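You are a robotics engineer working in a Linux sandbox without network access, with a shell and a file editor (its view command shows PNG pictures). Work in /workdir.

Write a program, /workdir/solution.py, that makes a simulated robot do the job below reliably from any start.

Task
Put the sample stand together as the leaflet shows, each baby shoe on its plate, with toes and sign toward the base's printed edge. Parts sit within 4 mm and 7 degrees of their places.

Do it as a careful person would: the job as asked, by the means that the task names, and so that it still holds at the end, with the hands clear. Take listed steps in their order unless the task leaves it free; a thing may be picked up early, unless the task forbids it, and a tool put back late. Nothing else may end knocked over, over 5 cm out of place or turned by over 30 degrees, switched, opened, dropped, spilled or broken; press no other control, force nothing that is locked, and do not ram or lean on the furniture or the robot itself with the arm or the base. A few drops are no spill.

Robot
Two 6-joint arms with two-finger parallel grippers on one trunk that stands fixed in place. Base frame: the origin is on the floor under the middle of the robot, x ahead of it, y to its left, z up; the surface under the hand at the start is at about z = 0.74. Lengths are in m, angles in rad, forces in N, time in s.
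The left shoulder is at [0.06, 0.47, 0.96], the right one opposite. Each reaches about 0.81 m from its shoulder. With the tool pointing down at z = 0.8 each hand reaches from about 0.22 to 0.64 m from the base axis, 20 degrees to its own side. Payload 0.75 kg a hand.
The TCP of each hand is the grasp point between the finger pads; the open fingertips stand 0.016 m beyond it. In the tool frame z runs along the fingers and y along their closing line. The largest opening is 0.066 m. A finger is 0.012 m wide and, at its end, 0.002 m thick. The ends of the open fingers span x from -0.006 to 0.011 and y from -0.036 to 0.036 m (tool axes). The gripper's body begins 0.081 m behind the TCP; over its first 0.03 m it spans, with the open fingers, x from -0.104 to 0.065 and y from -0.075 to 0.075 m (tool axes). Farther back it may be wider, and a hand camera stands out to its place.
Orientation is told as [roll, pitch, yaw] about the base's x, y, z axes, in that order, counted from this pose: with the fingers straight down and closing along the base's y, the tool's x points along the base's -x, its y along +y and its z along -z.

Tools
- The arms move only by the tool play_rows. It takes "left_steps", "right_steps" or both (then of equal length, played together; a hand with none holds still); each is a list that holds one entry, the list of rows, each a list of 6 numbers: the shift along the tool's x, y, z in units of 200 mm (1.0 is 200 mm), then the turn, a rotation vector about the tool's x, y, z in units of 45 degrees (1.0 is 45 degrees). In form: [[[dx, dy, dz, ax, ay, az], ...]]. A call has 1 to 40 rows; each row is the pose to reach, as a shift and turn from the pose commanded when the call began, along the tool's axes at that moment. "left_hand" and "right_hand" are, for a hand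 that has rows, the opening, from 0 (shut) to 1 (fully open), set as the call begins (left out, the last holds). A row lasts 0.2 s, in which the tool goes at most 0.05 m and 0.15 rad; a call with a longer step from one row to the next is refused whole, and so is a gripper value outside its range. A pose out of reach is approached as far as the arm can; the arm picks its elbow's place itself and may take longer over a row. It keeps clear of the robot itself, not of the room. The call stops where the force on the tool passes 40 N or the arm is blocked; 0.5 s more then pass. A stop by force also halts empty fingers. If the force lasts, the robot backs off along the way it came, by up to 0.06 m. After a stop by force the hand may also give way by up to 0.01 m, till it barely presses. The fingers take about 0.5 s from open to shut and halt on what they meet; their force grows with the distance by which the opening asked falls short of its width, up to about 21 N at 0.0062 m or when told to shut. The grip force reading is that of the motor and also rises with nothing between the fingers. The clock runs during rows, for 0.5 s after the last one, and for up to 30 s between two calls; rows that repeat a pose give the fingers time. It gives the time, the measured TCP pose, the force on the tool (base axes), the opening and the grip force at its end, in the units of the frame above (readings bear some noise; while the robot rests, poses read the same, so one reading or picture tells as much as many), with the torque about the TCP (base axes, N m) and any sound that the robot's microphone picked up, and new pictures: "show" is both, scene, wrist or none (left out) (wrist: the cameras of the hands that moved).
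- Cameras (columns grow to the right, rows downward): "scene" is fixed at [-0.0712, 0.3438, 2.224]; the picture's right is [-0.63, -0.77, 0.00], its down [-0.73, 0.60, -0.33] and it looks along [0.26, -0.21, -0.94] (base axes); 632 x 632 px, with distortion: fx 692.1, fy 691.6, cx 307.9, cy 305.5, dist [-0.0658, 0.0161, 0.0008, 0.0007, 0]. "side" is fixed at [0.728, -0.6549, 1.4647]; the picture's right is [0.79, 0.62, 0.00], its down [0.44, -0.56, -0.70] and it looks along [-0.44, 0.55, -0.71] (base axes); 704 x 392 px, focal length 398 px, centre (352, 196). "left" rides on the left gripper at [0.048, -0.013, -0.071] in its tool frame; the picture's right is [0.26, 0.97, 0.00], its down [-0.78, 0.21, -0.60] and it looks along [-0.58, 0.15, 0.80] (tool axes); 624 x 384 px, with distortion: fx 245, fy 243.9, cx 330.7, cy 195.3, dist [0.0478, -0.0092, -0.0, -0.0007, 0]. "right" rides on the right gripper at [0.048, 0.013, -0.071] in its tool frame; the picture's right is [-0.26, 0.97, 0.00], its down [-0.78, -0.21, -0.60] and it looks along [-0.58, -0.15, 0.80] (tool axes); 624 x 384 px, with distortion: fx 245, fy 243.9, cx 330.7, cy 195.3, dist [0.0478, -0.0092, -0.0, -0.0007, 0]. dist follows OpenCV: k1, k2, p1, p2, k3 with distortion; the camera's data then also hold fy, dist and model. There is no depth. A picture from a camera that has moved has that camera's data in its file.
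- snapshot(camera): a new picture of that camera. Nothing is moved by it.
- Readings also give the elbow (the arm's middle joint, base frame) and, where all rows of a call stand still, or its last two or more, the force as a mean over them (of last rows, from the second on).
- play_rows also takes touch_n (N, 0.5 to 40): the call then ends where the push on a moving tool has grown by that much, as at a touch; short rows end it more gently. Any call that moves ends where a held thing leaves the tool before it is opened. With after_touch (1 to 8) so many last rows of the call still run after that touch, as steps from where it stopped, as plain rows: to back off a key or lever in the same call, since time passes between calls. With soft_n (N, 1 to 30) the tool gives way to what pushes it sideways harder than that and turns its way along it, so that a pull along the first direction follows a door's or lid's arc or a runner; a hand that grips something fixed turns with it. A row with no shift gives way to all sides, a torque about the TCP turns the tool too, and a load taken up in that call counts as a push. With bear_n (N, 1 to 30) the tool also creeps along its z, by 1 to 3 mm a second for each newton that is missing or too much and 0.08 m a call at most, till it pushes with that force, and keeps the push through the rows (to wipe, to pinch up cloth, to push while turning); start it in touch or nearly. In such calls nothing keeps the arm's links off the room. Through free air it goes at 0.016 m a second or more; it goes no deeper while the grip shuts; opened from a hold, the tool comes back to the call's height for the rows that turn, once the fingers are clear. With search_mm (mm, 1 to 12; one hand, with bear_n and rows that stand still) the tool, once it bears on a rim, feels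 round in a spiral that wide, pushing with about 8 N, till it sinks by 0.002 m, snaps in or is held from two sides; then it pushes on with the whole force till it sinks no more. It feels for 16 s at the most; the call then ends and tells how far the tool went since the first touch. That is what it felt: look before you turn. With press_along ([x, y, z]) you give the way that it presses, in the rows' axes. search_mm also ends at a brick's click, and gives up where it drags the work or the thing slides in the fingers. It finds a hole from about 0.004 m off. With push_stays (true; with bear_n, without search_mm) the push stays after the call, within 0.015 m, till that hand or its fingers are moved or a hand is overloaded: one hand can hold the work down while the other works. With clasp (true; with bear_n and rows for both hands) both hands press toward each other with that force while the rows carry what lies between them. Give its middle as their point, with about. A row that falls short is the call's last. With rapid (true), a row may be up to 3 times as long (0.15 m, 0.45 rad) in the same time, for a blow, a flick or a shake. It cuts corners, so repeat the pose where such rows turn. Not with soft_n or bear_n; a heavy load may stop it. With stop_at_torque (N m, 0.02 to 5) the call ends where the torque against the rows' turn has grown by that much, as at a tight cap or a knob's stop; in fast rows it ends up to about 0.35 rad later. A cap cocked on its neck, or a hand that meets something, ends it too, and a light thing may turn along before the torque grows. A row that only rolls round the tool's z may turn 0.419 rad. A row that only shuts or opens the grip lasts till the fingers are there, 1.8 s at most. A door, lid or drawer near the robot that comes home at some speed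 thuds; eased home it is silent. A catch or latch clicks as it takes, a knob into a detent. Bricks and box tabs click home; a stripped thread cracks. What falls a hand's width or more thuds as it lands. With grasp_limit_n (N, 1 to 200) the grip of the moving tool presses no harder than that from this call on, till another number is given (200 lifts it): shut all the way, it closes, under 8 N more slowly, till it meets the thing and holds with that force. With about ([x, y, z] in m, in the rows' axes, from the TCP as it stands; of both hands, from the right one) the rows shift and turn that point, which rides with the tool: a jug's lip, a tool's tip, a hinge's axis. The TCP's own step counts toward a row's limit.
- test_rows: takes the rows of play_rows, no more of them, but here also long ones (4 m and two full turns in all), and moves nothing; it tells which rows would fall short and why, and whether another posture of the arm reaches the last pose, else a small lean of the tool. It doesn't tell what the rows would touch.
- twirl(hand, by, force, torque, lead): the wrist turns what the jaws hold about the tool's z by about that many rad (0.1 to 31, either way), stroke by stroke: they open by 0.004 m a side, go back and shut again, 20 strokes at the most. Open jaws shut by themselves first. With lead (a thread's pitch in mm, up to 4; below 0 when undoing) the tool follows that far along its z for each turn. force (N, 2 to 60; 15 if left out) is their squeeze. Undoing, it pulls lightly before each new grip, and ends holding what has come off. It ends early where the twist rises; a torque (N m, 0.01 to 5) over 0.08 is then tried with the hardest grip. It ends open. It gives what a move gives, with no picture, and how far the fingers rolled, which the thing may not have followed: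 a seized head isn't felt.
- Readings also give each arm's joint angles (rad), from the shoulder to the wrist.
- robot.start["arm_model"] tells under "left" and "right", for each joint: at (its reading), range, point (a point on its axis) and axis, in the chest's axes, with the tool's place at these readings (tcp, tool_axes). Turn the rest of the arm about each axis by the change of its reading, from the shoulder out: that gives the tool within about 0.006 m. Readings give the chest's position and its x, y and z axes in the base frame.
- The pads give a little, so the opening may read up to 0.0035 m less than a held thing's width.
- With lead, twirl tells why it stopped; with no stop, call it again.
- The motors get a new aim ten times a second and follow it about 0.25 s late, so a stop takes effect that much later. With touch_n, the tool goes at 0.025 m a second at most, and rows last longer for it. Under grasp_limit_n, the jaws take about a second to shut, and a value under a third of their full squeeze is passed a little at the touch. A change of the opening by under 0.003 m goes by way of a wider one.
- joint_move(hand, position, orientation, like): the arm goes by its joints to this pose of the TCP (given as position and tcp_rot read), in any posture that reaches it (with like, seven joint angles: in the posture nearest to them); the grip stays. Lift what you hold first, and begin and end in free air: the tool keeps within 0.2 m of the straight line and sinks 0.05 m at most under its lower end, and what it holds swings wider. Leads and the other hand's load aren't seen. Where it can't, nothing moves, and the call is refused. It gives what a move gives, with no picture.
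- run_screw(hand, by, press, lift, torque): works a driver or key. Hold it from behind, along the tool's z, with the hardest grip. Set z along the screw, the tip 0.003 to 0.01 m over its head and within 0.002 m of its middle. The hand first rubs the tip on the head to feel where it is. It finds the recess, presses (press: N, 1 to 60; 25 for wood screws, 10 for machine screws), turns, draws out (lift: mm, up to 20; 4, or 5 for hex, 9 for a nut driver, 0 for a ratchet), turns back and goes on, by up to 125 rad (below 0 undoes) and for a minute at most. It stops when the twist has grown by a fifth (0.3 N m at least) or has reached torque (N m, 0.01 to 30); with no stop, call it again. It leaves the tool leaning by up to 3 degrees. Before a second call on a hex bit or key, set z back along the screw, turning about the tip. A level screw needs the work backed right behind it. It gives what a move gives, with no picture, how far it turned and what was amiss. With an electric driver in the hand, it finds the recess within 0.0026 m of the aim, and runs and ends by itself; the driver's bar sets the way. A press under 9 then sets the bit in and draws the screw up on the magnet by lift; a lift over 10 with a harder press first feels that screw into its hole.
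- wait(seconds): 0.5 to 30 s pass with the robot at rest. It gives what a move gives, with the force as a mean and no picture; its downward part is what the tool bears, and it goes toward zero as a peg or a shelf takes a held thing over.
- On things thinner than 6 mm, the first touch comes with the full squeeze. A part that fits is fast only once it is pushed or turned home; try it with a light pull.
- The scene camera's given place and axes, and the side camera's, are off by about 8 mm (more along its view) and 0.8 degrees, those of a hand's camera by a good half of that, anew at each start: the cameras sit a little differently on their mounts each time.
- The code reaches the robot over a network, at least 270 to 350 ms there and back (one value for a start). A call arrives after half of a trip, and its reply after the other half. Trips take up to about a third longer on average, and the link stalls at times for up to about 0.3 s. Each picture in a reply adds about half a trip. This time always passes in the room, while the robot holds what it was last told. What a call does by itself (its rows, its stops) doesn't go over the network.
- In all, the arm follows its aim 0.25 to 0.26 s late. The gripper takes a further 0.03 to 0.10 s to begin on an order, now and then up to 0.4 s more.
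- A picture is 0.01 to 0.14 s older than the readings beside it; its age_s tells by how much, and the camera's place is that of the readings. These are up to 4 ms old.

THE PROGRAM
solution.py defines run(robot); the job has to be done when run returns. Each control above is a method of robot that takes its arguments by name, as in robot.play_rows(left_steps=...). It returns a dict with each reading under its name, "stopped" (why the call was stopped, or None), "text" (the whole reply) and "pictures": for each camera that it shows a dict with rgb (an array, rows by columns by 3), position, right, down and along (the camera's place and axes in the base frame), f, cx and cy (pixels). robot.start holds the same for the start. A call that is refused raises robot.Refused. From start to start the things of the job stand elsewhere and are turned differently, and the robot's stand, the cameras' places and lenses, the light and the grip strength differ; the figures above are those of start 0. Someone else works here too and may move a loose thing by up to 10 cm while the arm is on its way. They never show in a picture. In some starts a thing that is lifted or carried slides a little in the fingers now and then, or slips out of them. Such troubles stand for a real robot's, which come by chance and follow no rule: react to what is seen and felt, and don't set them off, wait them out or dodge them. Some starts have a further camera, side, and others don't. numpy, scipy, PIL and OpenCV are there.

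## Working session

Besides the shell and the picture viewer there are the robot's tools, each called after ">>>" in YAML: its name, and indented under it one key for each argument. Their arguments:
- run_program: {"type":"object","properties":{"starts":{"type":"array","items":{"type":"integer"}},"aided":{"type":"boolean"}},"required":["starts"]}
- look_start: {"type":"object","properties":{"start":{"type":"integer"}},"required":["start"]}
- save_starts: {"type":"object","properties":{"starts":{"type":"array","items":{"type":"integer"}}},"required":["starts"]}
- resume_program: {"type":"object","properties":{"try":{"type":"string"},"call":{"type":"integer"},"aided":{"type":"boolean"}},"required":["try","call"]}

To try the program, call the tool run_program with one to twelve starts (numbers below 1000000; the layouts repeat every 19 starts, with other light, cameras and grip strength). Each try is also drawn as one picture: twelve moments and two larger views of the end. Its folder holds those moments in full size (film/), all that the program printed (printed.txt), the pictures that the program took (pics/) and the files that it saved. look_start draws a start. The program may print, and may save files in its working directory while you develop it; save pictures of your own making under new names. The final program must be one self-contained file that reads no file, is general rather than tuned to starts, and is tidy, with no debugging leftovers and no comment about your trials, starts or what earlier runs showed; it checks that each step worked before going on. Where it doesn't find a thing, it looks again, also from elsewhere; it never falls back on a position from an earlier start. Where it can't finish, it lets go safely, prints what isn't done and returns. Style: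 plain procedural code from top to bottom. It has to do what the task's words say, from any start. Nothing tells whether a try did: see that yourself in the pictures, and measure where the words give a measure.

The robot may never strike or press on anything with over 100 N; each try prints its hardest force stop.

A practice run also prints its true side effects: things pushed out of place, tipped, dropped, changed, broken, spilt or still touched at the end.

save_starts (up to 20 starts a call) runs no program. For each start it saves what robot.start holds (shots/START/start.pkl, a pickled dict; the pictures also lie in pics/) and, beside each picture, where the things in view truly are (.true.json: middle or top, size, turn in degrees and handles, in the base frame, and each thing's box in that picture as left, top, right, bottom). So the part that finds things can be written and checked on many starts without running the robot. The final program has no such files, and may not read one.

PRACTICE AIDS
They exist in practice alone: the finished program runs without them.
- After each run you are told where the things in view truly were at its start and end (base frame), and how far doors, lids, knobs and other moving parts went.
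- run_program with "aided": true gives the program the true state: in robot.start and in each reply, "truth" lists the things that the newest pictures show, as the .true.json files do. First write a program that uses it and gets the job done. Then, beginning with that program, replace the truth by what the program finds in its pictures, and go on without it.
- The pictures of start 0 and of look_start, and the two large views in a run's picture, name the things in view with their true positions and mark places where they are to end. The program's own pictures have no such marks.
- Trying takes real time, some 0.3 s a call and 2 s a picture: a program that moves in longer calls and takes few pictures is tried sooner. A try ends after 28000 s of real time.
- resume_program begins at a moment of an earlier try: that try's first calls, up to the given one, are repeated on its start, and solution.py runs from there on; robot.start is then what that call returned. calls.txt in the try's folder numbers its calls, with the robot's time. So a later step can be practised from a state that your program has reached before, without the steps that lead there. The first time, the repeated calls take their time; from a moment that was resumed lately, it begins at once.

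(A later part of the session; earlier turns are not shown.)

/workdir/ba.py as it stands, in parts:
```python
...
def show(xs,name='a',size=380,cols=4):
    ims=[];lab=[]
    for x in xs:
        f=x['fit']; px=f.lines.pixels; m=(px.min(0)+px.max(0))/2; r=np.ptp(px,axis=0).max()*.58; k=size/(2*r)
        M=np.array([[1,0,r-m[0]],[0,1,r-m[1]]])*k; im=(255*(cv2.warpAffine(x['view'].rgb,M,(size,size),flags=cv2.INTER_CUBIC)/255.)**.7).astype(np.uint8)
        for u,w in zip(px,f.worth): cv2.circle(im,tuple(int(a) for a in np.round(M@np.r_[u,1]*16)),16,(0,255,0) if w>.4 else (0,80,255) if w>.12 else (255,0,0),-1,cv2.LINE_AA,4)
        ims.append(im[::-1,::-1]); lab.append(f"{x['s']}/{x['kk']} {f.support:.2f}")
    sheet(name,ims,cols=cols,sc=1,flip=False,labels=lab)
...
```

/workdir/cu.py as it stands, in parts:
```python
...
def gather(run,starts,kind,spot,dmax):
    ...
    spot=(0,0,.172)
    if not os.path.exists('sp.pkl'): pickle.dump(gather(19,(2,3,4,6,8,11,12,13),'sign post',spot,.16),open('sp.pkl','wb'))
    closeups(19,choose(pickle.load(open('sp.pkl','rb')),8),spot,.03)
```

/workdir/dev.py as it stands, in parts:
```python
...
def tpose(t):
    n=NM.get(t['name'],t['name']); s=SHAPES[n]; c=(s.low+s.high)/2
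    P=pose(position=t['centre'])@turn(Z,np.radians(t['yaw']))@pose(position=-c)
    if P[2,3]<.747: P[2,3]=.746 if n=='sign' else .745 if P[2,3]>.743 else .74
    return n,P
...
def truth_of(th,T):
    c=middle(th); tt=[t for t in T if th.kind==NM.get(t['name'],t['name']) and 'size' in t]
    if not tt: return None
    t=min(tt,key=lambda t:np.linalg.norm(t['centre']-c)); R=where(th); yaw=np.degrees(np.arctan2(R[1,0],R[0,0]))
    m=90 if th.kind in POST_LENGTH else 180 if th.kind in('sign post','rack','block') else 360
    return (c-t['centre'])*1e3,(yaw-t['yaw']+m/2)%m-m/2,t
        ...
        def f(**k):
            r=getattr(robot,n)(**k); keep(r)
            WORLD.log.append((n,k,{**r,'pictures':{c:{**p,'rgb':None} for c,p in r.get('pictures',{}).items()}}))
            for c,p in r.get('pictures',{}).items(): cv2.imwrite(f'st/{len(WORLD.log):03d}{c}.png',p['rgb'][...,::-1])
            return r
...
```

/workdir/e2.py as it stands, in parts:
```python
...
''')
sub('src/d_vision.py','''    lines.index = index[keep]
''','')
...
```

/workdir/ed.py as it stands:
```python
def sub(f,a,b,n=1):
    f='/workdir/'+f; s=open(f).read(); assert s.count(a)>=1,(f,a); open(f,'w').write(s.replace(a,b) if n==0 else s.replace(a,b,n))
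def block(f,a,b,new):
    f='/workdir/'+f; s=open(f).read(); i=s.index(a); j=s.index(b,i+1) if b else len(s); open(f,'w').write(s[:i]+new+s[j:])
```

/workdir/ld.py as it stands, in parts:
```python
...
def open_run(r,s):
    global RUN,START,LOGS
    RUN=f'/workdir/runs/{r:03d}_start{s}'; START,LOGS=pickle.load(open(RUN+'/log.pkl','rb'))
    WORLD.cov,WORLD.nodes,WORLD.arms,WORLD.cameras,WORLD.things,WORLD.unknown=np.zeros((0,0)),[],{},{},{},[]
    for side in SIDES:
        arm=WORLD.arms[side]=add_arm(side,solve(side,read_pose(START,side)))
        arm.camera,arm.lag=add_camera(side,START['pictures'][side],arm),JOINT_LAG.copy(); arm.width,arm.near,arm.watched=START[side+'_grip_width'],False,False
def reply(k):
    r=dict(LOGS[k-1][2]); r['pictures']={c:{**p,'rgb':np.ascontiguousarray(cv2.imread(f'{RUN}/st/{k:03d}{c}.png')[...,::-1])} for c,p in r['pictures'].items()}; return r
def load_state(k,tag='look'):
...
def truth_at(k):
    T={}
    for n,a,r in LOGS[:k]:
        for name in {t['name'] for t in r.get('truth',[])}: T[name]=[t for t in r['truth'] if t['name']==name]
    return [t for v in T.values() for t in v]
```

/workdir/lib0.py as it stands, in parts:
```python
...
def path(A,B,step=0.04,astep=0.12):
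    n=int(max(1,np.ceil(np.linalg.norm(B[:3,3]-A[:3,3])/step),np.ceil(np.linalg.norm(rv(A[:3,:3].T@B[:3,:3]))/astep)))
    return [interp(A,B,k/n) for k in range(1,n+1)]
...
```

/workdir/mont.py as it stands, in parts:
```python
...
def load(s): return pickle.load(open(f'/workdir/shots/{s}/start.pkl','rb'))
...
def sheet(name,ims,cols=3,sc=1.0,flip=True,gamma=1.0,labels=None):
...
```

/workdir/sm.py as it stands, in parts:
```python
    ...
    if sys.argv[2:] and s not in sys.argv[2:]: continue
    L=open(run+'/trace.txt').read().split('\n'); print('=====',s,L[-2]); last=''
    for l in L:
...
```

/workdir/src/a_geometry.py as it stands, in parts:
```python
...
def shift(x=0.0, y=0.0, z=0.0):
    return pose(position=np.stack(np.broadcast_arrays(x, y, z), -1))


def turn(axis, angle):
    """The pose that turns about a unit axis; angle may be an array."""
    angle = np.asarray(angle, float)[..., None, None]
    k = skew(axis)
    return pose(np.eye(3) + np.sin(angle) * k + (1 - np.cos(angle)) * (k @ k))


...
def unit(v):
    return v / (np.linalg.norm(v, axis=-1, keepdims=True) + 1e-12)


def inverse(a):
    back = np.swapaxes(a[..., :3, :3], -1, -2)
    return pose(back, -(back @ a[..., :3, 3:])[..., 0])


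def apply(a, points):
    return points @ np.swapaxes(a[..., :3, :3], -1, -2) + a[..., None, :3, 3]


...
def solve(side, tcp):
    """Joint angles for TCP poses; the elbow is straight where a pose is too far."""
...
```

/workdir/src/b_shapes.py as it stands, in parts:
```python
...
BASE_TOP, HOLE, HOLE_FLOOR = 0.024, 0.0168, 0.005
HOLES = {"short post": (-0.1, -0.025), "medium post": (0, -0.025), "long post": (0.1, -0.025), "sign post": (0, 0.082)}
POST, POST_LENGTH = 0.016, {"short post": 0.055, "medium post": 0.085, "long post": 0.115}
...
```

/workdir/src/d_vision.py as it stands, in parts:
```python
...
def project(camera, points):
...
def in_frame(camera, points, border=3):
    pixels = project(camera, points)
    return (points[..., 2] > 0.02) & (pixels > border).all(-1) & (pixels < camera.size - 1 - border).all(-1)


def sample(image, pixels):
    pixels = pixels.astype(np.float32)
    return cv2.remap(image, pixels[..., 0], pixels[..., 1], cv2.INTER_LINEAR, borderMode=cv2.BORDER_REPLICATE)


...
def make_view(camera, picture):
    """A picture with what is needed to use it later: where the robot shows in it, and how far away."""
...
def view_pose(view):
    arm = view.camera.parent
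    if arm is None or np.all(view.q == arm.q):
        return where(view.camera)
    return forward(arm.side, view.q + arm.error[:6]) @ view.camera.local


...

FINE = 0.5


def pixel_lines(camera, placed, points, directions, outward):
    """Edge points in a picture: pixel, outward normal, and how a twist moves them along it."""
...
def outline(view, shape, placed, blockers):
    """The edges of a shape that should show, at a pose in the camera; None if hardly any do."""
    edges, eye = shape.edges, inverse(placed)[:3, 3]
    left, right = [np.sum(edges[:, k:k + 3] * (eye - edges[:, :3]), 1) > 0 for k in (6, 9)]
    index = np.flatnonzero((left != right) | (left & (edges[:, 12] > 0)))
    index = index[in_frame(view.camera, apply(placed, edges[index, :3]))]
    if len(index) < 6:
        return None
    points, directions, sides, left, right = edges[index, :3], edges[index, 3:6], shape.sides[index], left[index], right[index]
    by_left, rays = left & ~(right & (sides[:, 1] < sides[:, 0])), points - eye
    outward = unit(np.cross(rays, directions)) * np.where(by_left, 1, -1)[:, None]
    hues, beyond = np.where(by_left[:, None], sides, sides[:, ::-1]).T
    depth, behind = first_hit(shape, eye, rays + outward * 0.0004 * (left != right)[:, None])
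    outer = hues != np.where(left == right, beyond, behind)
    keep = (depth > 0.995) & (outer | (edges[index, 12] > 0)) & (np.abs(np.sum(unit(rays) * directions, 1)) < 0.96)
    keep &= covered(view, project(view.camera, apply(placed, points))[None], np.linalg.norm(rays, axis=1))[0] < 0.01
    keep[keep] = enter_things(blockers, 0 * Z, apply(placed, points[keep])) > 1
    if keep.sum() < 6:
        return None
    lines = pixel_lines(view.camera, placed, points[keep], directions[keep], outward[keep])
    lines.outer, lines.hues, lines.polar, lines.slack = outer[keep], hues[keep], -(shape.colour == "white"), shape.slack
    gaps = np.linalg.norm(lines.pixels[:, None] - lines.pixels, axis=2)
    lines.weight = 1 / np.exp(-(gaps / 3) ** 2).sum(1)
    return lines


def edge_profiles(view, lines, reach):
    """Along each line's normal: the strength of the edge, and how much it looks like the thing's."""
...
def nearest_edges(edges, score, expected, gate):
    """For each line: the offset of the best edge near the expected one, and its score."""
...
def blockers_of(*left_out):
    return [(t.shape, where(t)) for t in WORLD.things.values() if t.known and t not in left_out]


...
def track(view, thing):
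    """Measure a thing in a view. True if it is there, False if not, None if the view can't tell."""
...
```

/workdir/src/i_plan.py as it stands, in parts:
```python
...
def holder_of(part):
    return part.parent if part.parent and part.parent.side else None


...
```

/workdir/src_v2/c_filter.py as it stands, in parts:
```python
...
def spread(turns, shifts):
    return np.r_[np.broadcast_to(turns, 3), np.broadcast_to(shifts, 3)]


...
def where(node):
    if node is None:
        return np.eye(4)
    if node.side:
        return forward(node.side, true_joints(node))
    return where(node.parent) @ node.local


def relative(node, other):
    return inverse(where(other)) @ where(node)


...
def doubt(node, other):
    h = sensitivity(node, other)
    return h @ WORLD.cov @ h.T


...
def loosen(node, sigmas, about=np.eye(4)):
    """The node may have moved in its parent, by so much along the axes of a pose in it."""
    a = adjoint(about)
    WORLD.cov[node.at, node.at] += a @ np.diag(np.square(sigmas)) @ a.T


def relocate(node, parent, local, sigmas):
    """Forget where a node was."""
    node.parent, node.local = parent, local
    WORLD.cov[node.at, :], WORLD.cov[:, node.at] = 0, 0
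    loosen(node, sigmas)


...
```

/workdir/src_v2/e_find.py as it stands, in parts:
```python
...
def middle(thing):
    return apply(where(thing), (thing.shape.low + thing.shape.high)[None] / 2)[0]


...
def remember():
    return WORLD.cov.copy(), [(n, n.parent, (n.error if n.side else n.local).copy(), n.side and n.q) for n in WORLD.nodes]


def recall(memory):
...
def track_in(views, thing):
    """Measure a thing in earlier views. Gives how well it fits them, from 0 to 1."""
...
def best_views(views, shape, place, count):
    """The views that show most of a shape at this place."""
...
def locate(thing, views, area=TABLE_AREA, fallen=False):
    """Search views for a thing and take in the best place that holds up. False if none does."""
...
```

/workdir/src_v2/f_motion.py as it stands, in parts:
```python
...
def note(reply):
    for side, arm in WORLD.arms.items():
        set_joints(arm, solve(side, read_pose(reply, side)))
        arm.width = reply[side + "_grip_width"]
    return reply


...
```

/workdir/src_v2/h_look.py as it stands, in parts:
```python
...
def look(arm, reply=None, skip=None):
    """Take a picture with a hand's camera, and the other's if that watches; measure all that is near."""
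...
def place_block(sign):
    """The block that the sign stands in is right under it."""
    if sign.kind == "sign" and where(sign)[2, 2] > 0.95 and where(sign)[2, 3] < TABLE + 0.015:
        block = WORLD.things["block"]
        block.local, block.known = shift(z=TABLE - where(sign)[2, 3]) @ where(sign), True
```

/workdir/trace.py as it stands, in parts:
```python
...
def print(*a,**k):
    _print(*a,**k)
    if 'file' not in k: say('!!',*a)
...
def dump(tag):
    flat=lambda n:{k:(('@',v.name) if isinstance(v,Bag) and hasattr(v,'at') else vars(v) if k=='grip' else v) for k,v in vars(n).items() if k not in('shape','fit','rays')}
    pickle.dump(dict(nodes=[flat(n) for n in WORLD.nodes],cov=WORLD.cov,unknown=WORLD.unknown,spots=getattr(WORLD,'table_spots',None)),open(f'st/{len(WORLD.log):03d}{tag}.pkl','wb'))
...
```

View /workdir/v/b.png

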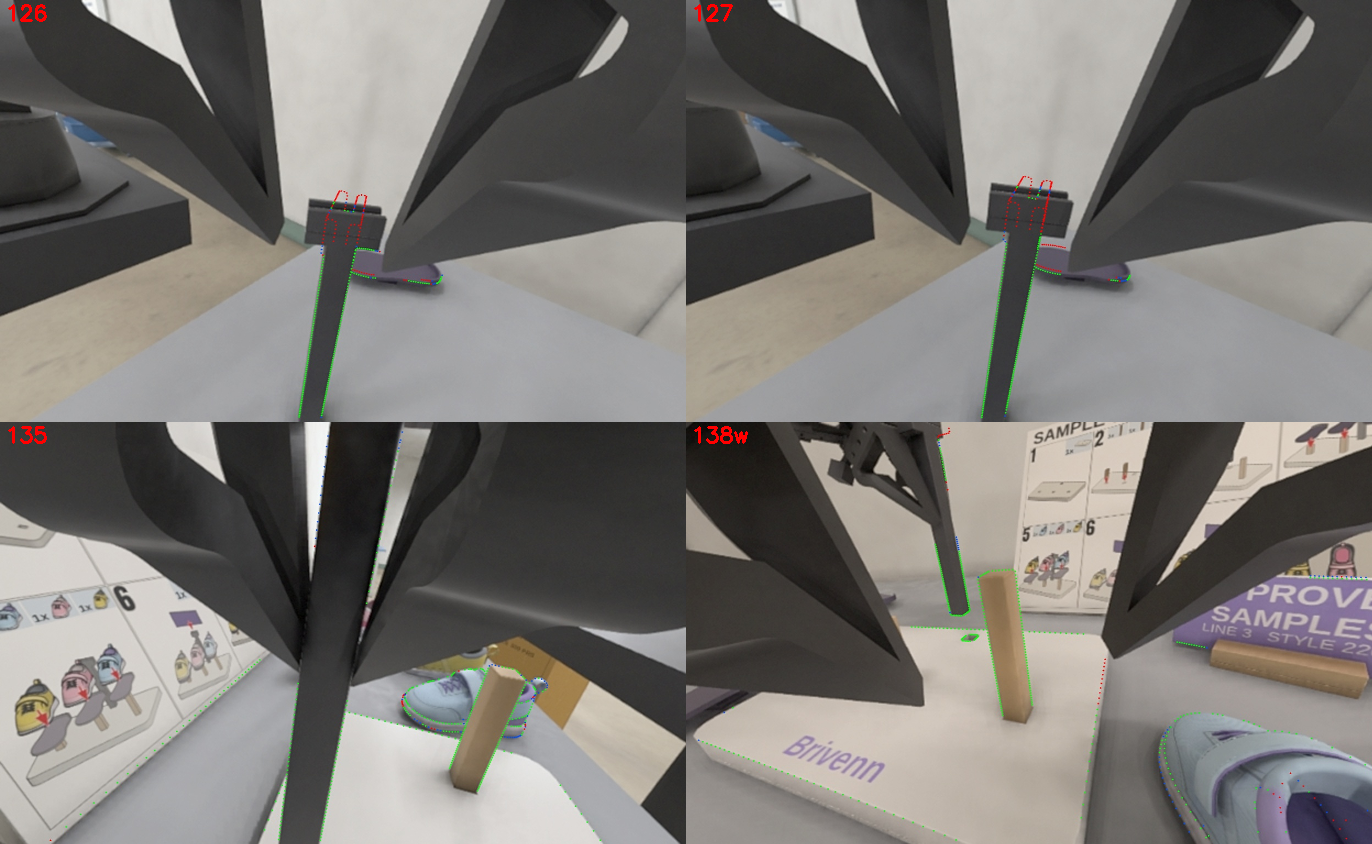

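View /workdir/v/a.png

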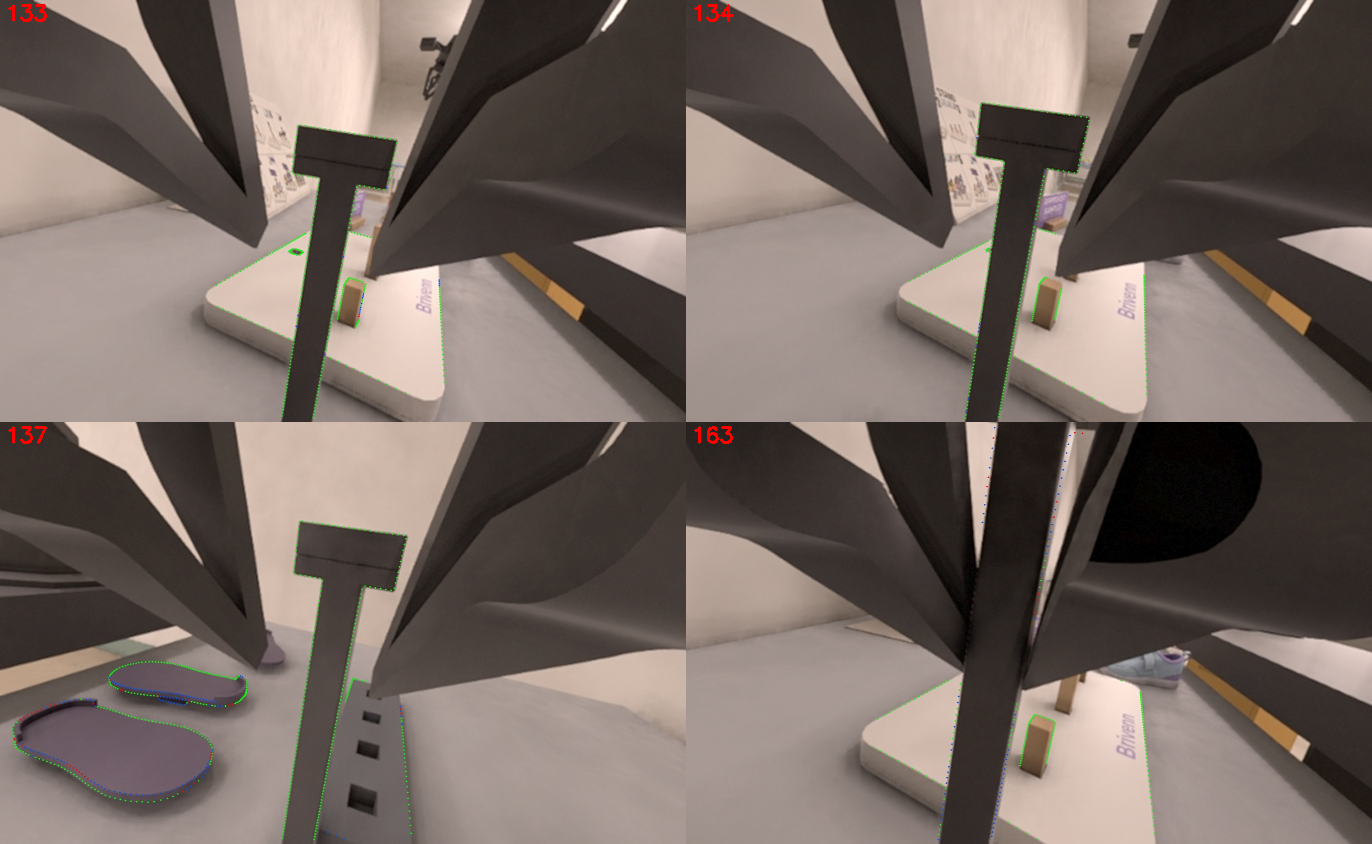

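```bash
cd /workdir; cat > q2.py <<'EOF'
exec(open('ld.py').read())
open_run(20,9)
print([ (t['name'],t['size']) for t in truth_at(126) if 'size' in t and ('sign' in t['name'] or 'rack' in t['name'])])
for k in (126,127):
    load_state(k); arm=WORLD.arms['left']; th=WORLD.things['sign post']; r=reply(k)
    views=look(arm,r,skip=th); before=remember()
    for g in th.local@turn(Z,np.arange(8)*np.pi/8):
        was=th.local; th.local=g; loosen(th,spread((0.01,0.01,0.12),(0.005,0.005,0.002)))
        s=track(views[0],th); f=th.fit; print(k,s,round(f.support,2),round(f.surprise,1),round(f.size),truth_of(th,truth_at(k))[:2],f.twist*U)
        recall(before)
EOF
python3 q2.py; cat cu.py
```

```text
[('sign post', [0.04, 0.016, 0.182]), ('purple sign', [0.15, 0.005, 0.07]), ('sign block', [0.08, 0.05, 0.018]), ('post rack', [0.21, 0.06, 0.02])]
126 True 0.6 3.4 94 (array([-4.5, 10.6,  3.1]), np.float64(78.87216595448479)) [ 0.1 -0.2  2.2  3.5  1.7  3.3]
126 True 0.52 8.6 91 (array([-2.2,  6.3,  0.5]), np.float64(78.86582182976264)) [  0.1  -0.1 -20.3  -0.9   1.8   0.5]
126 False 0.26 14.5 93 (array([-1.9,  8.2,  0.1]), np.float64(-58.3384034922243)) [  0.   -0.2 -18.3  11.9  -7.6   0.2]
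126 True 0.59 8.9 97 (array([-3.2,  8.6, -0.6]), np.float64(-15.172401660784317)) [ 0.1 -0.1 20.7  1.6 -0.3 -0.7]
126 True 0.46 3.8 95 (array([-2.9,  5.9, -0.8]), np.float64(-0.5411845741429602)) [ 0.1 -0.1 12.8  2.   1.8 -0.9]
126 True 0.46 2.1 93 (array([-3. ,  6.1, -0.8]), np.float64(0.11438328746402249)) [ 0.  -0.1 -9.1  2.5  0.7 -0.9]
126 True 0.43 19.4 93 (array([-3. ,  6.1, -0.7]), np.float64(1.0153969696401361)) [ -0.   -0.1 -30.7   2.5  -0.4  -0.9]
126 True 0.52 11.0 91 (array([-1.8,  5.9,  0.8]), np.float64(76.90636494680092)) [-0.2  0.2 22.8  2.1 -0.3  0.9]
127 True 0.61 5.3 101 (array([-3.9, 10.5,  3.9]), np.float64(80.3836691899524)) [ 0.1 -0.4  2.8  3.6  0.8  4.2]
127 True 0.52 8.1 97 (array([-1.6,  6.3,  0.4]), np.float64(80.475896467047)) [ -0.   -0.1 -19.6  -1.3   0.9   0.4]
127 True 0.38 21.6 100 (array([1.4, 4.4, 0.3]), np.float64(-26.030984533631397)) [-0.2 -0.  31.5 -4.4  2.   0.4]
127 True 0.57 25.4 105 (array([-2.3,  6.4, -0.9]), np.float64(-0.3486658722837319)) [ 0.2  0.  34.6  0.3  1.9 -1. ]
127 True 0.55 3.6 105 (array([-2.3,  6.3, -0.8]), np.float64(-0.08668123192452981)) [ 0.2 -0.  12.4  1.   1.7 -0.9]
127 True 0.5 2.3 105 (array([-2.2,  6. , -0.7]), np.float64(0.26970691536266145)) [ 0.1 -0.  -9.8  1.7  1.4 -0.7]
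127 True 0.48 21.7 105 (array([-2.1,  5.8, -0.6]), np.float64(0.5059609318599314)) [  0.1  -0.1 -32.    2.2   0.8  -0.6]
127 True 0.56 12.3 98 (array([-1.8,  7.3,  1.9]), np.float64(78.25181951304876)) [-0.1  0.2 23.2  0.5  0.   2.1]
exec(open('ld.py').read())
import re
def gather(run,starts,kind,spot,dmax):
    D=[]
    for s in starts:
        open_run(run,s); done=set()
        for f in sorted(glob.glob(RUN+'/st/*look.pkl')):
            k=int(re.search(r'(\d+)look',f)[1]); load_state(k)
            for kk in [k]+[kk for kk in (k+1,k+2) if kk<=len(LOGS) and all(LOGS[j-1][0]=='snapshot' for j in range(k+1,kk+1))]:
                for c in LOGS[kk-1][2]['pictures']:
                    if c=='scene' or (kk,c) in done: continue
                    done.add((kk,c)); cam=WORLD.cameras[c]
                    for t in WORLD.things.values():
                        if t.kind!=kind or not t.known or holder_of(t): continue
                        P=relative(t,cam); p=apply(P,np.array([spot])); d=np.linalg.norm(p)
                        if d<dmax and in_frame(cam,p,40).all() and enter_fingers(cam.local,cam.parent.width,p,.008)[0]>1 and (enter_things(blockers_of(t),where(cam)[:3,3],p@where(cam)[:3,:3].T)>1).all():
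                            D.append(dict(s=s,k=k,kk=kk,c=c,d=d,name=t.name,eye=unit(inverse(P)[:3,3]-spot),px=project(cam,p)[0]))
    return D
def choose(c,n):
    ch=[min(c,key=lambda i:i['d'])]; E=np.array([i['eye'] for i in c]); d=np.array([i['d'] for i in c]); gap=np.linalg.norm(E-ch[0]['eye'],axis=1)
    for _ in range(n-1):
        j=np.argmax((gap+.02)/d**2); ch.append(c[j]); gap=np.minimum(gap,np.linalg.norm(E-E[j],axis=1)); gap[j]=-1
    return ch
def closeups(run,xs,spot,r,size=330,cols=4):
    ims=[];lab=[]
    for x in xs:
        open_run(run,x['s']); load_state(x['k']); cam=WORLD.cameras[x['c']]; v=make_view(cam,reply(x['kk'])['pictures'][x['c']]); t=WORLD.things[x['name']]
        loosen(t,spread(.004,.001)); track(v,t); f=t.fit; m=project(cam,apply(relative(t,cam),np.array([spot])))[0]; R=r*245/x['d']; k=size/(2*R)
        M=np.array([[1,0,R-m[0]],[0,1,R-m[1]]])*k; im=(255*(cv2.warpAffine(v.rgb,M,(size,size),flags=cv2.INTER_CUBIC)/255.)**.5).astype(np.uint8)
        for u,w in zip(f.lines.pixels,f.worth) if f else (): cv2.circle(im,tuple(int(a) for a in np.round(M@np.r_[u,1]*16)),16,(0,255,0) if w>.4 else (0,80,255) if w>.12 else (255,0,0),-1,cv2.LINE_AA,4)
        ims.append(im[::-1,::-1]); lab.append(f"{x['s']}/{x['kk']}")
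    sheet('a',ims,cols=cols,sc=1,flip=False,labels=lab)
if __name__=='__main__':
    spot=(0,0,.172)
    if not os.path.exists('sp.pkl'): pickle.dump(gather(19,(2,3,4,6,8,11,12,13),'sign post',spot,.16),open('sp.pkl','wb'))
    closeups(19,choose(pickle.load(open('sp.pkl','rb')),8),spot,.03)
```

```bash
cd /workdir; cat > q2.py <<'EOF'
exec(open('ld.py').read())
def crop(v,f,size=640):
    p=f.lines.pixels; lo,hi=p.min(0),p.max(0); m=(lo+hi)/2; R=(hi-lo).max()/2+8; k=size/(2*R)
    M=np.array([[1,0,R-m[0]],[0,1,R-m[1]]])*k; im=(255*(cv2.warpAffine(v.rgb,M,(size,size),flags=cv2.INTER_CUBIC)/255.)**.6).astype(np.uint8)
    for u,w,o in zip(f.lines.pixels,f.worth,f.lines.outer): cv2.circle(im,tuple(int(a) for a in np.round(M@np.r_[u,1]*16)),24 if o else 14,(0,255,0) if w>.4 else (0,80,255) if w>.12 else (255,0,0),-1,cv2.LINE_AA,4)
    return im[::-1,::-1]
if __name__=='__main__':
  ims=[]
  for s,k,spin in ((9,127,4),(0,134,0)):
    open_run(20,s); load_state(k); arm=WORLD.arms['left']; th=WORLD.things['sign post']; r=reply(k)
    views=look(arm,r,skip=th); th.local=th.local@turn(Z,spin*np.pi/8); loosen(th,spread((0.01,0.01,0.12),(0.005,0.005,0.002)))
    track(views[0],th); f=th.fit; ims.append(crop(views[0],f)); print(f.support,arm.camera.white)
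    px=project(arm.camera,apply(relative(th,arm.camera),np.array([(0,0,z) for z in (.06,.1,.14,.165,.176)])))[None]
    rgb=sample(views[0].rgb,px)[0].astype(np.float32); l=np.log((rgb+8)/(arm.camera.white+8)); np.set_printoptions(precision=2); print(np.c_[l[:,0]-l[:,1],l[:,2]-l[:,1],l[:,1]])
  sheet('a',ims,cols=2,sc=1,flip=False)
EOF
python3 q2.py
```

```text
0.5308112876036656 [190.  186.5 182. ]
[[-0.04  0.05 -1.58]
 [ 0.03  0.1  -1.63]
 [ 0.01  0.05 -1.61]
 [-0.02  0.05 -1.66]
 [ 0.01  0.05 -1.56]]
0.535146672963612 [195. 167. 152.]
[[ 0.01  0.02 -1.8 ]
 [ 0.07  0.02 -1.8 ]
 [-0.02 -0.02 -1.8 ]
 [ 0.04  0.   -1.99]
 [ 0.07  0.05 -1.99]]
```

View /workdir/v/a.png

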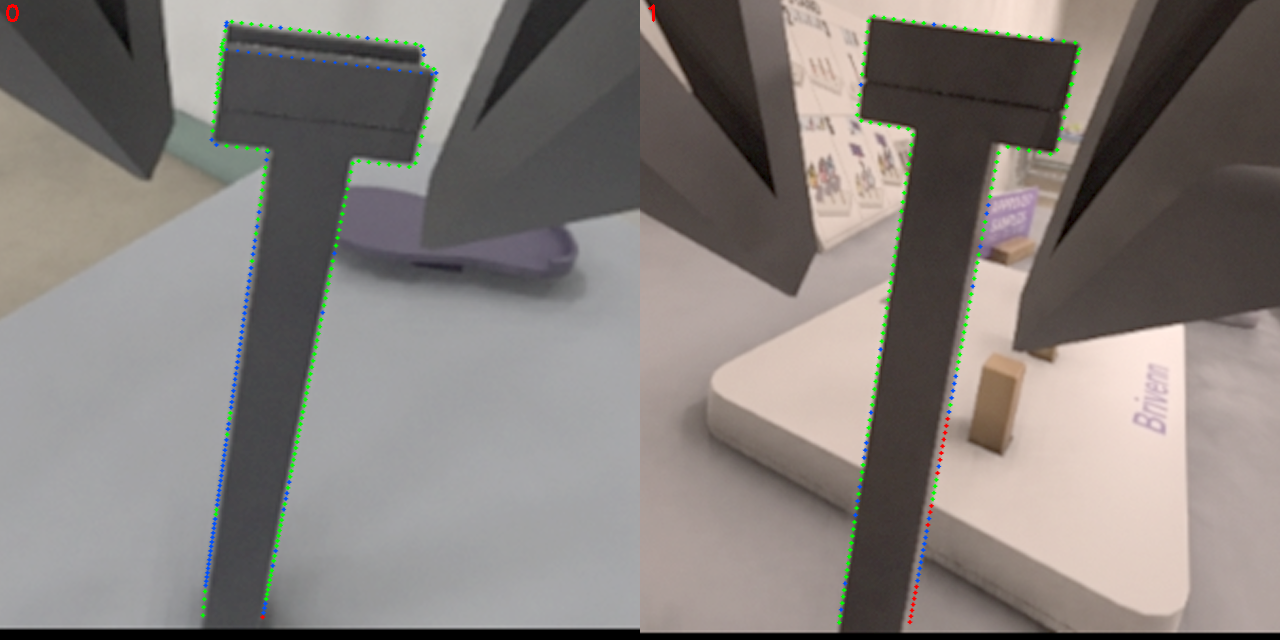

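```bash
cd /workdir; cat > q3.py <<'EOF'
exec(open('cu.py').read().split("if __name__")[0])
np.set_printoptions(precision=2,suppress=True)
if not os.path.exists('sp20.pkl'): pickle.dump(gather(20,(0,1,5,6,7,13),'sign post',(0,0,.12),.22),open('sp20.pkl','wb'))
D=pickle.load(open('sp20.pkl','rb')); print(len(D))
H=0;g=0;cur=None;sup=[]
for x in D[::max(1,len(D)//70)]:
    if cur!=x['s']: open_run(20,x['s']); cur=x['s']
    load_state(x['k']); cam=WORLD.cameras[x['c']]; v=make_view(cam,reply(x['kk'])['pictures'][x['c']]); t=WORLD.things[x['name']]
    loosen(t,spread((.004,.004,.02),.002)); cov=doubt(t,cam)
    if not track(v,t) or t.fit.support<.45: continue
    sup.append(t.fit.support)
    L=outline(v,t.shape,relative(t,cam),[(s,inverse(where(cam))@f) for s,f in blockers_of(t)])
    e,sc=edge_profiles(v,L,6); off,w=nearest_edges(e,sc,0*L.scale,2+0*L.scale)
    p=L.points; n=L.pull[:,3:]; shaft=(p[:,2]<.1619); head=~shaft; rad=np.sign(p[:,0])*n[:,0]+np.sign(p[:,1])*n[:,1]
    J=np.c_[shaft*rad*(1-p[:,2]/.162),shaft*rad*p[:,2]/.162,head*(abs(p[:,0])>.0199)*np.sign(p[:,0])*n[:,0],head*(abs(p[:,1])>.0079)*np.sign(p[:,1])*n[:,1],head*(p[:,2]<.1621)*n[:,2],(p[:,2]>.1819)*n[:,2],np.ones(len(p))*1e3]*1e-3
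    W=L.weight*(w>.3)*L.outer/.4**2*.4; A=np.c_[L.pull,J]; N=A.T@(A*W[:,None]); b=A.T@(W*off); N[:6,:6]+=np.linalg.inv(cov+1e-10*np.eye(6))
    K=np.linalg.solve(N[:6,:6],N[:6,6:]); H=H+N[6:,6:]-N[6:,:6]@K; g=g+b[6:]-K.T@b[:6]
print(len(sup),np.mean(sup))
print('shaft lo, shaft hi, head x, head y, head bottom, top, bias px')
for pri in ([1,1,1,1,1,1,1],[1,1,1e4,1,1,1e4,1],[1,1,1e4,1e4,1,1e4,1],[1,1,1,1,1,1e4,1e5]):
    Hh=H+np.diag(pri); print(np.linalg.solve(Hh,g),np.sqrt(np.diag(np.linalg.inv(Hh))))
EOF
time python3 q3.py
```

```text
63
60 0.6725610164673396
shaft lo, shaft hi, head x, head y, head bottom, top, bias px
[-0.09 -0.01 -0.01 -0.13  0.32  0.34 -0.06] [0.04 0.03 0.06 0.04 0.1  0.08 0.06]
[-0.09 -0.   -0.   -0.11 -0.01  0.01 -0.07] [0.03 0.02 0.01 0.03 0.04 0.01 0.05]
[-0.04  0.04  0.   -0.01 -0.05  0.   -0.12] [0.03 0.02 0.01 0.01 0.04 0.01 0.05]
[-0.14 -0.04 -0.09 -0.14  0.1   0.   -0.  ] [0.02 0.02 0.05 0.03 0.05 0.01 0.  ]
real	0m6.910s
user	0m6.521s
sys	0m0.304s
```

```bash
cd /workdir; cat > q4.py <<'EOF'
exec(open('q2.py').read().split("if __name__")[0])
for s,k,spin in ((9,126,4),(9,127,4),(0,133,0),(0,134,0),(0,137,0)):
    open_run(20,s); load_state(k); arm=WORLD.arms['left']; th=WORLD.things['sign post']; r=reply(k)
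    views=look(arm,r,skip=th); th.local=th.local@turn(Z,spin*np.pi/8); m=remember()
    for sig in (spread((0.01,0.01,0.12),(0.005,0.005,0.002)),spread((.04,.04,.12),.005)):
        recall(m); o=f'{s}/{k} '
        for it in range(4):
            loosen(th,sig); track(views[0],th); f=th.fit; o+=f' {f.support:.2f}/{f.surprise:.0f}'
        R=where(th); print(o,truth_of(th,truth_at(k))[:2],R[:2,2]*57.3, 'eye az',np.degrees(np.arctan2(*inverse(relative(th,arm.camera))[:2,3])).round())
EOF
python3 q4.py
```

```text
9/126  0.47/4 0.48/0 0.47/0 0.48/0 (array([-2.9,  5.8, -0.8]), np.float64(-0.5973606554774733)) [-0.   0.1] eye az 8.0
9/126  0.48/4 0.46/0 0.47/0 0.48/0 (array([-2.9,  5.8, -0.9]), np.float64(-0.6652710393401264)) [-0.   0.1] eye az 8.0
9/127  0.54/4 0.51/0 0.51/0 0.51/0 (array([-2.1,  5.9, -0.8]), np.float64(0.10442613717242466)) [-0.2  0.2] eye az 7.0
9/127  0.55/3 0.51/0 0.51/0 0.51/0 (array([-2.1,  5.9, -0.8]), np.float64(0.10003682188028051)) [-0.2  0.2] eye az 7.0
0/133  0.64/1 0.71/2 0.72/0 0.72/0 (array([ 4. , -5.9,  0. ]), np.float64(0.2870915797462885)) [-0.2  2. ] eye az 175.0
0/133  0.68/2 0.72/0 0.72/0 0.72/0 (array([ 4.1, -6. ,  0. ]), np.float64(0.1696267478039033)) [-0.2  2.2] eye az 175.0
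0/134  0.54/0 0.54/0 0.53/0 0.53/0 (array([ 3.6, -2.7, -0.2]), np.float64(-0.2920958526081563)) [0.  0.4] eye az 170.0
0/134  0.53/0 0.53/0 0.53/0 0.53/0 (array([ 3.6, -2.7, -0.2]), np.float64(-0.2843944780567824)) [0.  0.4] eye az 170.0
0/137  0.57/2 0.58/1 0.59/0 0.60/0 (array([ 3.2, -0.8, -0.1]), np.float64(-0.2121699562396202)) [ 0.3 -0.3] eye az 170.0
0/137  0.58/1 0.59/0 0.60/0 0.59/0 (array([ 3.1, -0.6, -0. ]), np.float64(-0.28952309195290127)) [ 0.3 -0.5] eye az 170.0
```

```bash
cd /workdir; cat > e3.py <<'EOF'
from ed import *
sub('src/d_vision.py','''    left, right = [np.sum(edges[:, k:k + 3] * (eye - edges[:, :3]), 1) > 0 for k in (6, 9)]
''','''    facing = np.array([np.sum(edges[:, k:k + 3] * unit(eye - edges[:, :3]), 1) for k in (6, 9)])
    left, right = facing > MIRRORS.get(shape.colour, 0)
''')
sub('src/d_vision.py','''    outer = hues != np.where(left == right, beyond, behind)
''','''    outer = (hues != np.where(left == right, beyond, behind)) | ((left != right) & (facing[:, index].min(0) > 0))
''')
sub('src/d_vision.py','''FINE = 0.5
''','''FINE = 0.5
# A glossy face that is seen at less than this angle mirrors the room, and so doesn't show.
MIRRORS = {"black": 0.12}
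''')
EOF
python3 e3.py
cat > q5.py <<'EOF'
exec(open('cu.py').read().split("if __name__")[0])
np.set_printoptions(precision=2,suppress=True)
def gather_all(run,starts,kinds,n):
    D=[]
    for s in starts:
        open_run(run,s)
        for f in sorted(glob.glob(RUN+'/st/*look.pkl')):
            k=int(re.search(r'(\d+)look',f)[1]); load_state(k)
            for kk in [k]+[kk for kk in (k+1,k+2) if kk<=len(LOGS) and all(LOGS[j-1][0]=='snapshot' for j in range(k+1,kk+1))]:
                for c in LOGS[kk-1][2]['pictures']:
                    if c=='scene': continue
                    cam=WORLD.cameras[c]
                    for t in WORLD.things.values():
                        if t.kind in kinds and t.known:
                            p=apply(inverse(where(cam)),middle(t)[None])
                            if np.linalg.norm(p)<.25 and in_frame(cam,p,10).all(): D.append(dict(s=s,k=k,kk=kk,c=c,name=t.name,kind=t.kind,held=holder_of(t) is cam.parent))
    return D
if __name__=='__main__':
  if not os.path.exists('all20.pkl'): pickle.dump(gather_all(20,(0,1,5,6,13),('sign post','plate','long post','medium post','sign'),0),open('all20.pkl','wb'))
  D=pickle.load(open('all20.pkl','rb'))
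  for kind,col,held in (('sign post','black',False),('sign post','black',True),('plate','plate',False),('long post','wood',False),('long post','wood',True)):
    E=[x for x in D if x['kind']==kind and x['held']==held]; E=E[::max(1,len(E)//50)]; R=[];cur=None
    for x in E:
        if cur!=x['s']: open_run(20,x['s']); cur=x['s']
        load_state(x['k']); cam=WORLD.cameras[x['c']]; v=make_view(cam,reply(x['kk'])['pictures'][x['c']]); t=WORLD.things[x['name']]; loosen(t,spread(.004,.001)); m=remember(); row=[]
        for gl in (0,.05,.09,.13,.17,.22):
            MIRRORS[col]=gl; recall(m); track(v,t); row.append(t.fit.support if t.fit else np.nan)
        R.append(row)
    R=np.array(R); R=R[~np.isnan(R).any(1)]; print(kind,held,len(R),R.mean(0),'p15',np.percentile(R,15,0))
EOF
time python3 q5.py
```

```text
sign post False 44 [0.63 0.69 0.7  0.7  0.7  0.7 ] p15 [0.52 0.57 0.61 0.61 0.63 0.63]
sign post True 25 [0.59 0.74 0.77 0.77 0.77 0.77] p15 [0.44 0.59 0.71 0.71 0.71 0.7 ]
plate False 40 [0.71 0.71 0.71 0.71 0.71 0.71] p15 [0.55 0.58 0.58 0.59 0.58 0.54]
long post False 39 [0.82 0.82 0.82 0.82 0.82 0.81] p15 [0.76 0.75 0.76 0.76 0.76 0.74]
long post True 29 [0.74 0.76 0.75 0.75 0.75 0.74] p15 [0.61 0.68 0.67 0.67 0.67 0.66]
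real	0m39.256s
user	0m38.366s
sys	0m0.809s
```

```bash
cd /workdir; cat > e4.py <<'EOF'
from ed import *
sub('src/d_vision.py','MIRRORS = {"black": 0.12}','MIRRORS = {"black": 0.11, "wood": 0.07}')
sub('src/d_vision.py','''    lines.weight = 1 / np.exp(-(gaps / 3) ** 2).sum(1)
''','''    # A post is told by its ends, which are only a small part of its outline.
    ends = (shape.high[2] > 3 * shape.high[0] + 0.02) & (np.abs(directions[keep, 2]) < 0.5) & (shape.mesh is None)
    lines.weight = np.where(ends, 2.5, 1) / np.exp(-(gaps / 3) ** 2).sum(1)
''')
EOF
python3 e4.py
cat > fo.py <<'EOF'
"""offline replay of the finding stage: python3 fo.py RUN:START ..."""
exec(open('ld.py').read())
import re
def prepare(run,s):
    open_run(run,s); tr=open(RUN+'/trace.txt').read(); K=int(re.search(r'#(\d+) FOUND',tr)[1])
    ks=sorted(int(re.search(r'(\d+)look',f)[1]) for f in glob.glob(RUN+'/st/*look.pkl')); ks=[k for k in ks if k<=K]
    load_state(ks[-1]); views=[]
    for t in WORLD.things.values():
        if t.kind not in('base','leaflet'): t.known=False
    for k in range(ks[0],K+1):
        r=reply(k)
        if 'left_position' in r: note(r)
        if k in ks: views+=[make_view(WORLD.cameras[c],p) for c,p in r['pictures'].items() if c!='scene']
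    T={}
    for n,a,r in [(0,0,START)]+LOGS[:K]:
        for t in r.get('truth',[]):
            if 'size' in t: T[t['name'],tuple(t['centre'])]=t
    T2={}
    for n,a,r in LOGS:
        for t in r.get('truth',[]):
            if t['name']=='post rack': T2['rack']=t
    return views,list(T.values())+list(T2.values())
def report(T):
    o=''; eb=truth_of(WORLD.things['base'],T)[0]
    for th in WORLD.things.values():
        if th.kind in('base','leaflet','block'): continue
        e=truth_of(th,T) if th.known else None
        if not th.known: o+=f' {th.name} MISSING;'
        elif e and (np.linalg.norm(e[0]-eb)>9 or abs(e[1])>6 or th.support<.5): o+=f" {th.name} {th.support:.2f} {np.linalg.norm(e[0]-eb):.0f}/{e[1]:.0f};"
    return o
ALLRUNS=[(20,s) for s in (0,1,5,6,7,9,10,13)]+[(19,s) for s in (2,3,4,8,11,12)]
if __name__=='__main__':
  for run,s in [tuple(map(int,a.split(':'))) for a in sys.argv[1:]] or ALLRUNS:
    views,T=prepare(run,s); views=views[:14]; t0=time.time()
    for th in WORLD.things.values():
        if th.kind not in('base','leaflet','block') and locate(th,views):
            track_in(best_views(views,th.shape,where(th),6)[3:],th); place_block(th)
    if 'tell_posts_apart' in globals(): tell_posts_apart(views)
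    print(run,s,len(views),round(time.time()-t0),report(T),flush=True)
EOF
(python3 fo.py 20:0 20:1 20:5 20:6 20:7 20:9 20:10 > fo1.txt &  python3 fo.py 20:13 19:2 19:3 19:4 19:8 19:11 19:12 > fo2.txt; wait); cat fo1.txt fo2.txt
```

```text
20 0 14 28  blue shoe 0.50 3/-1; high plate 0.48 5/-1; medium post MISSING; rack 0.48 3/-0;
20 1 14 33  high plate 0.46 2/0; long post 0.61 9/1; medium post 0.63 11/1;
20 5 14 40  pink shoe 0.45 3/0; high plate 0.49 3/0; long post 0.52 7/-13;
20 6 14 31 
20 7 14 35  rack 0.38 35/1;
20 9 14 37  rack 0.48 15/1;
20 10 14 49  long post MISSING;
20 13 14 28  rack 0.43 4/0; sign post MISSING;
19 2 14 30  yellow shoe 0.49 2/0; blue shoe 0.48 2/-0; rack 0.48 1/-0;
19 3 14 42  rack 0.38 21/-1;
19 4 14 39  rack MISSING;
19 8 14 41  sign 0.49 1/0; rack MISSING; sign post 0.66 40/-55;
19 11 14 45  rack MISSING;
19 12 14 44  blue shoe 0.47 1/1; high plate 0.50 1/0; rack 0.40 42/1; sign post 0.68 5/72;
```

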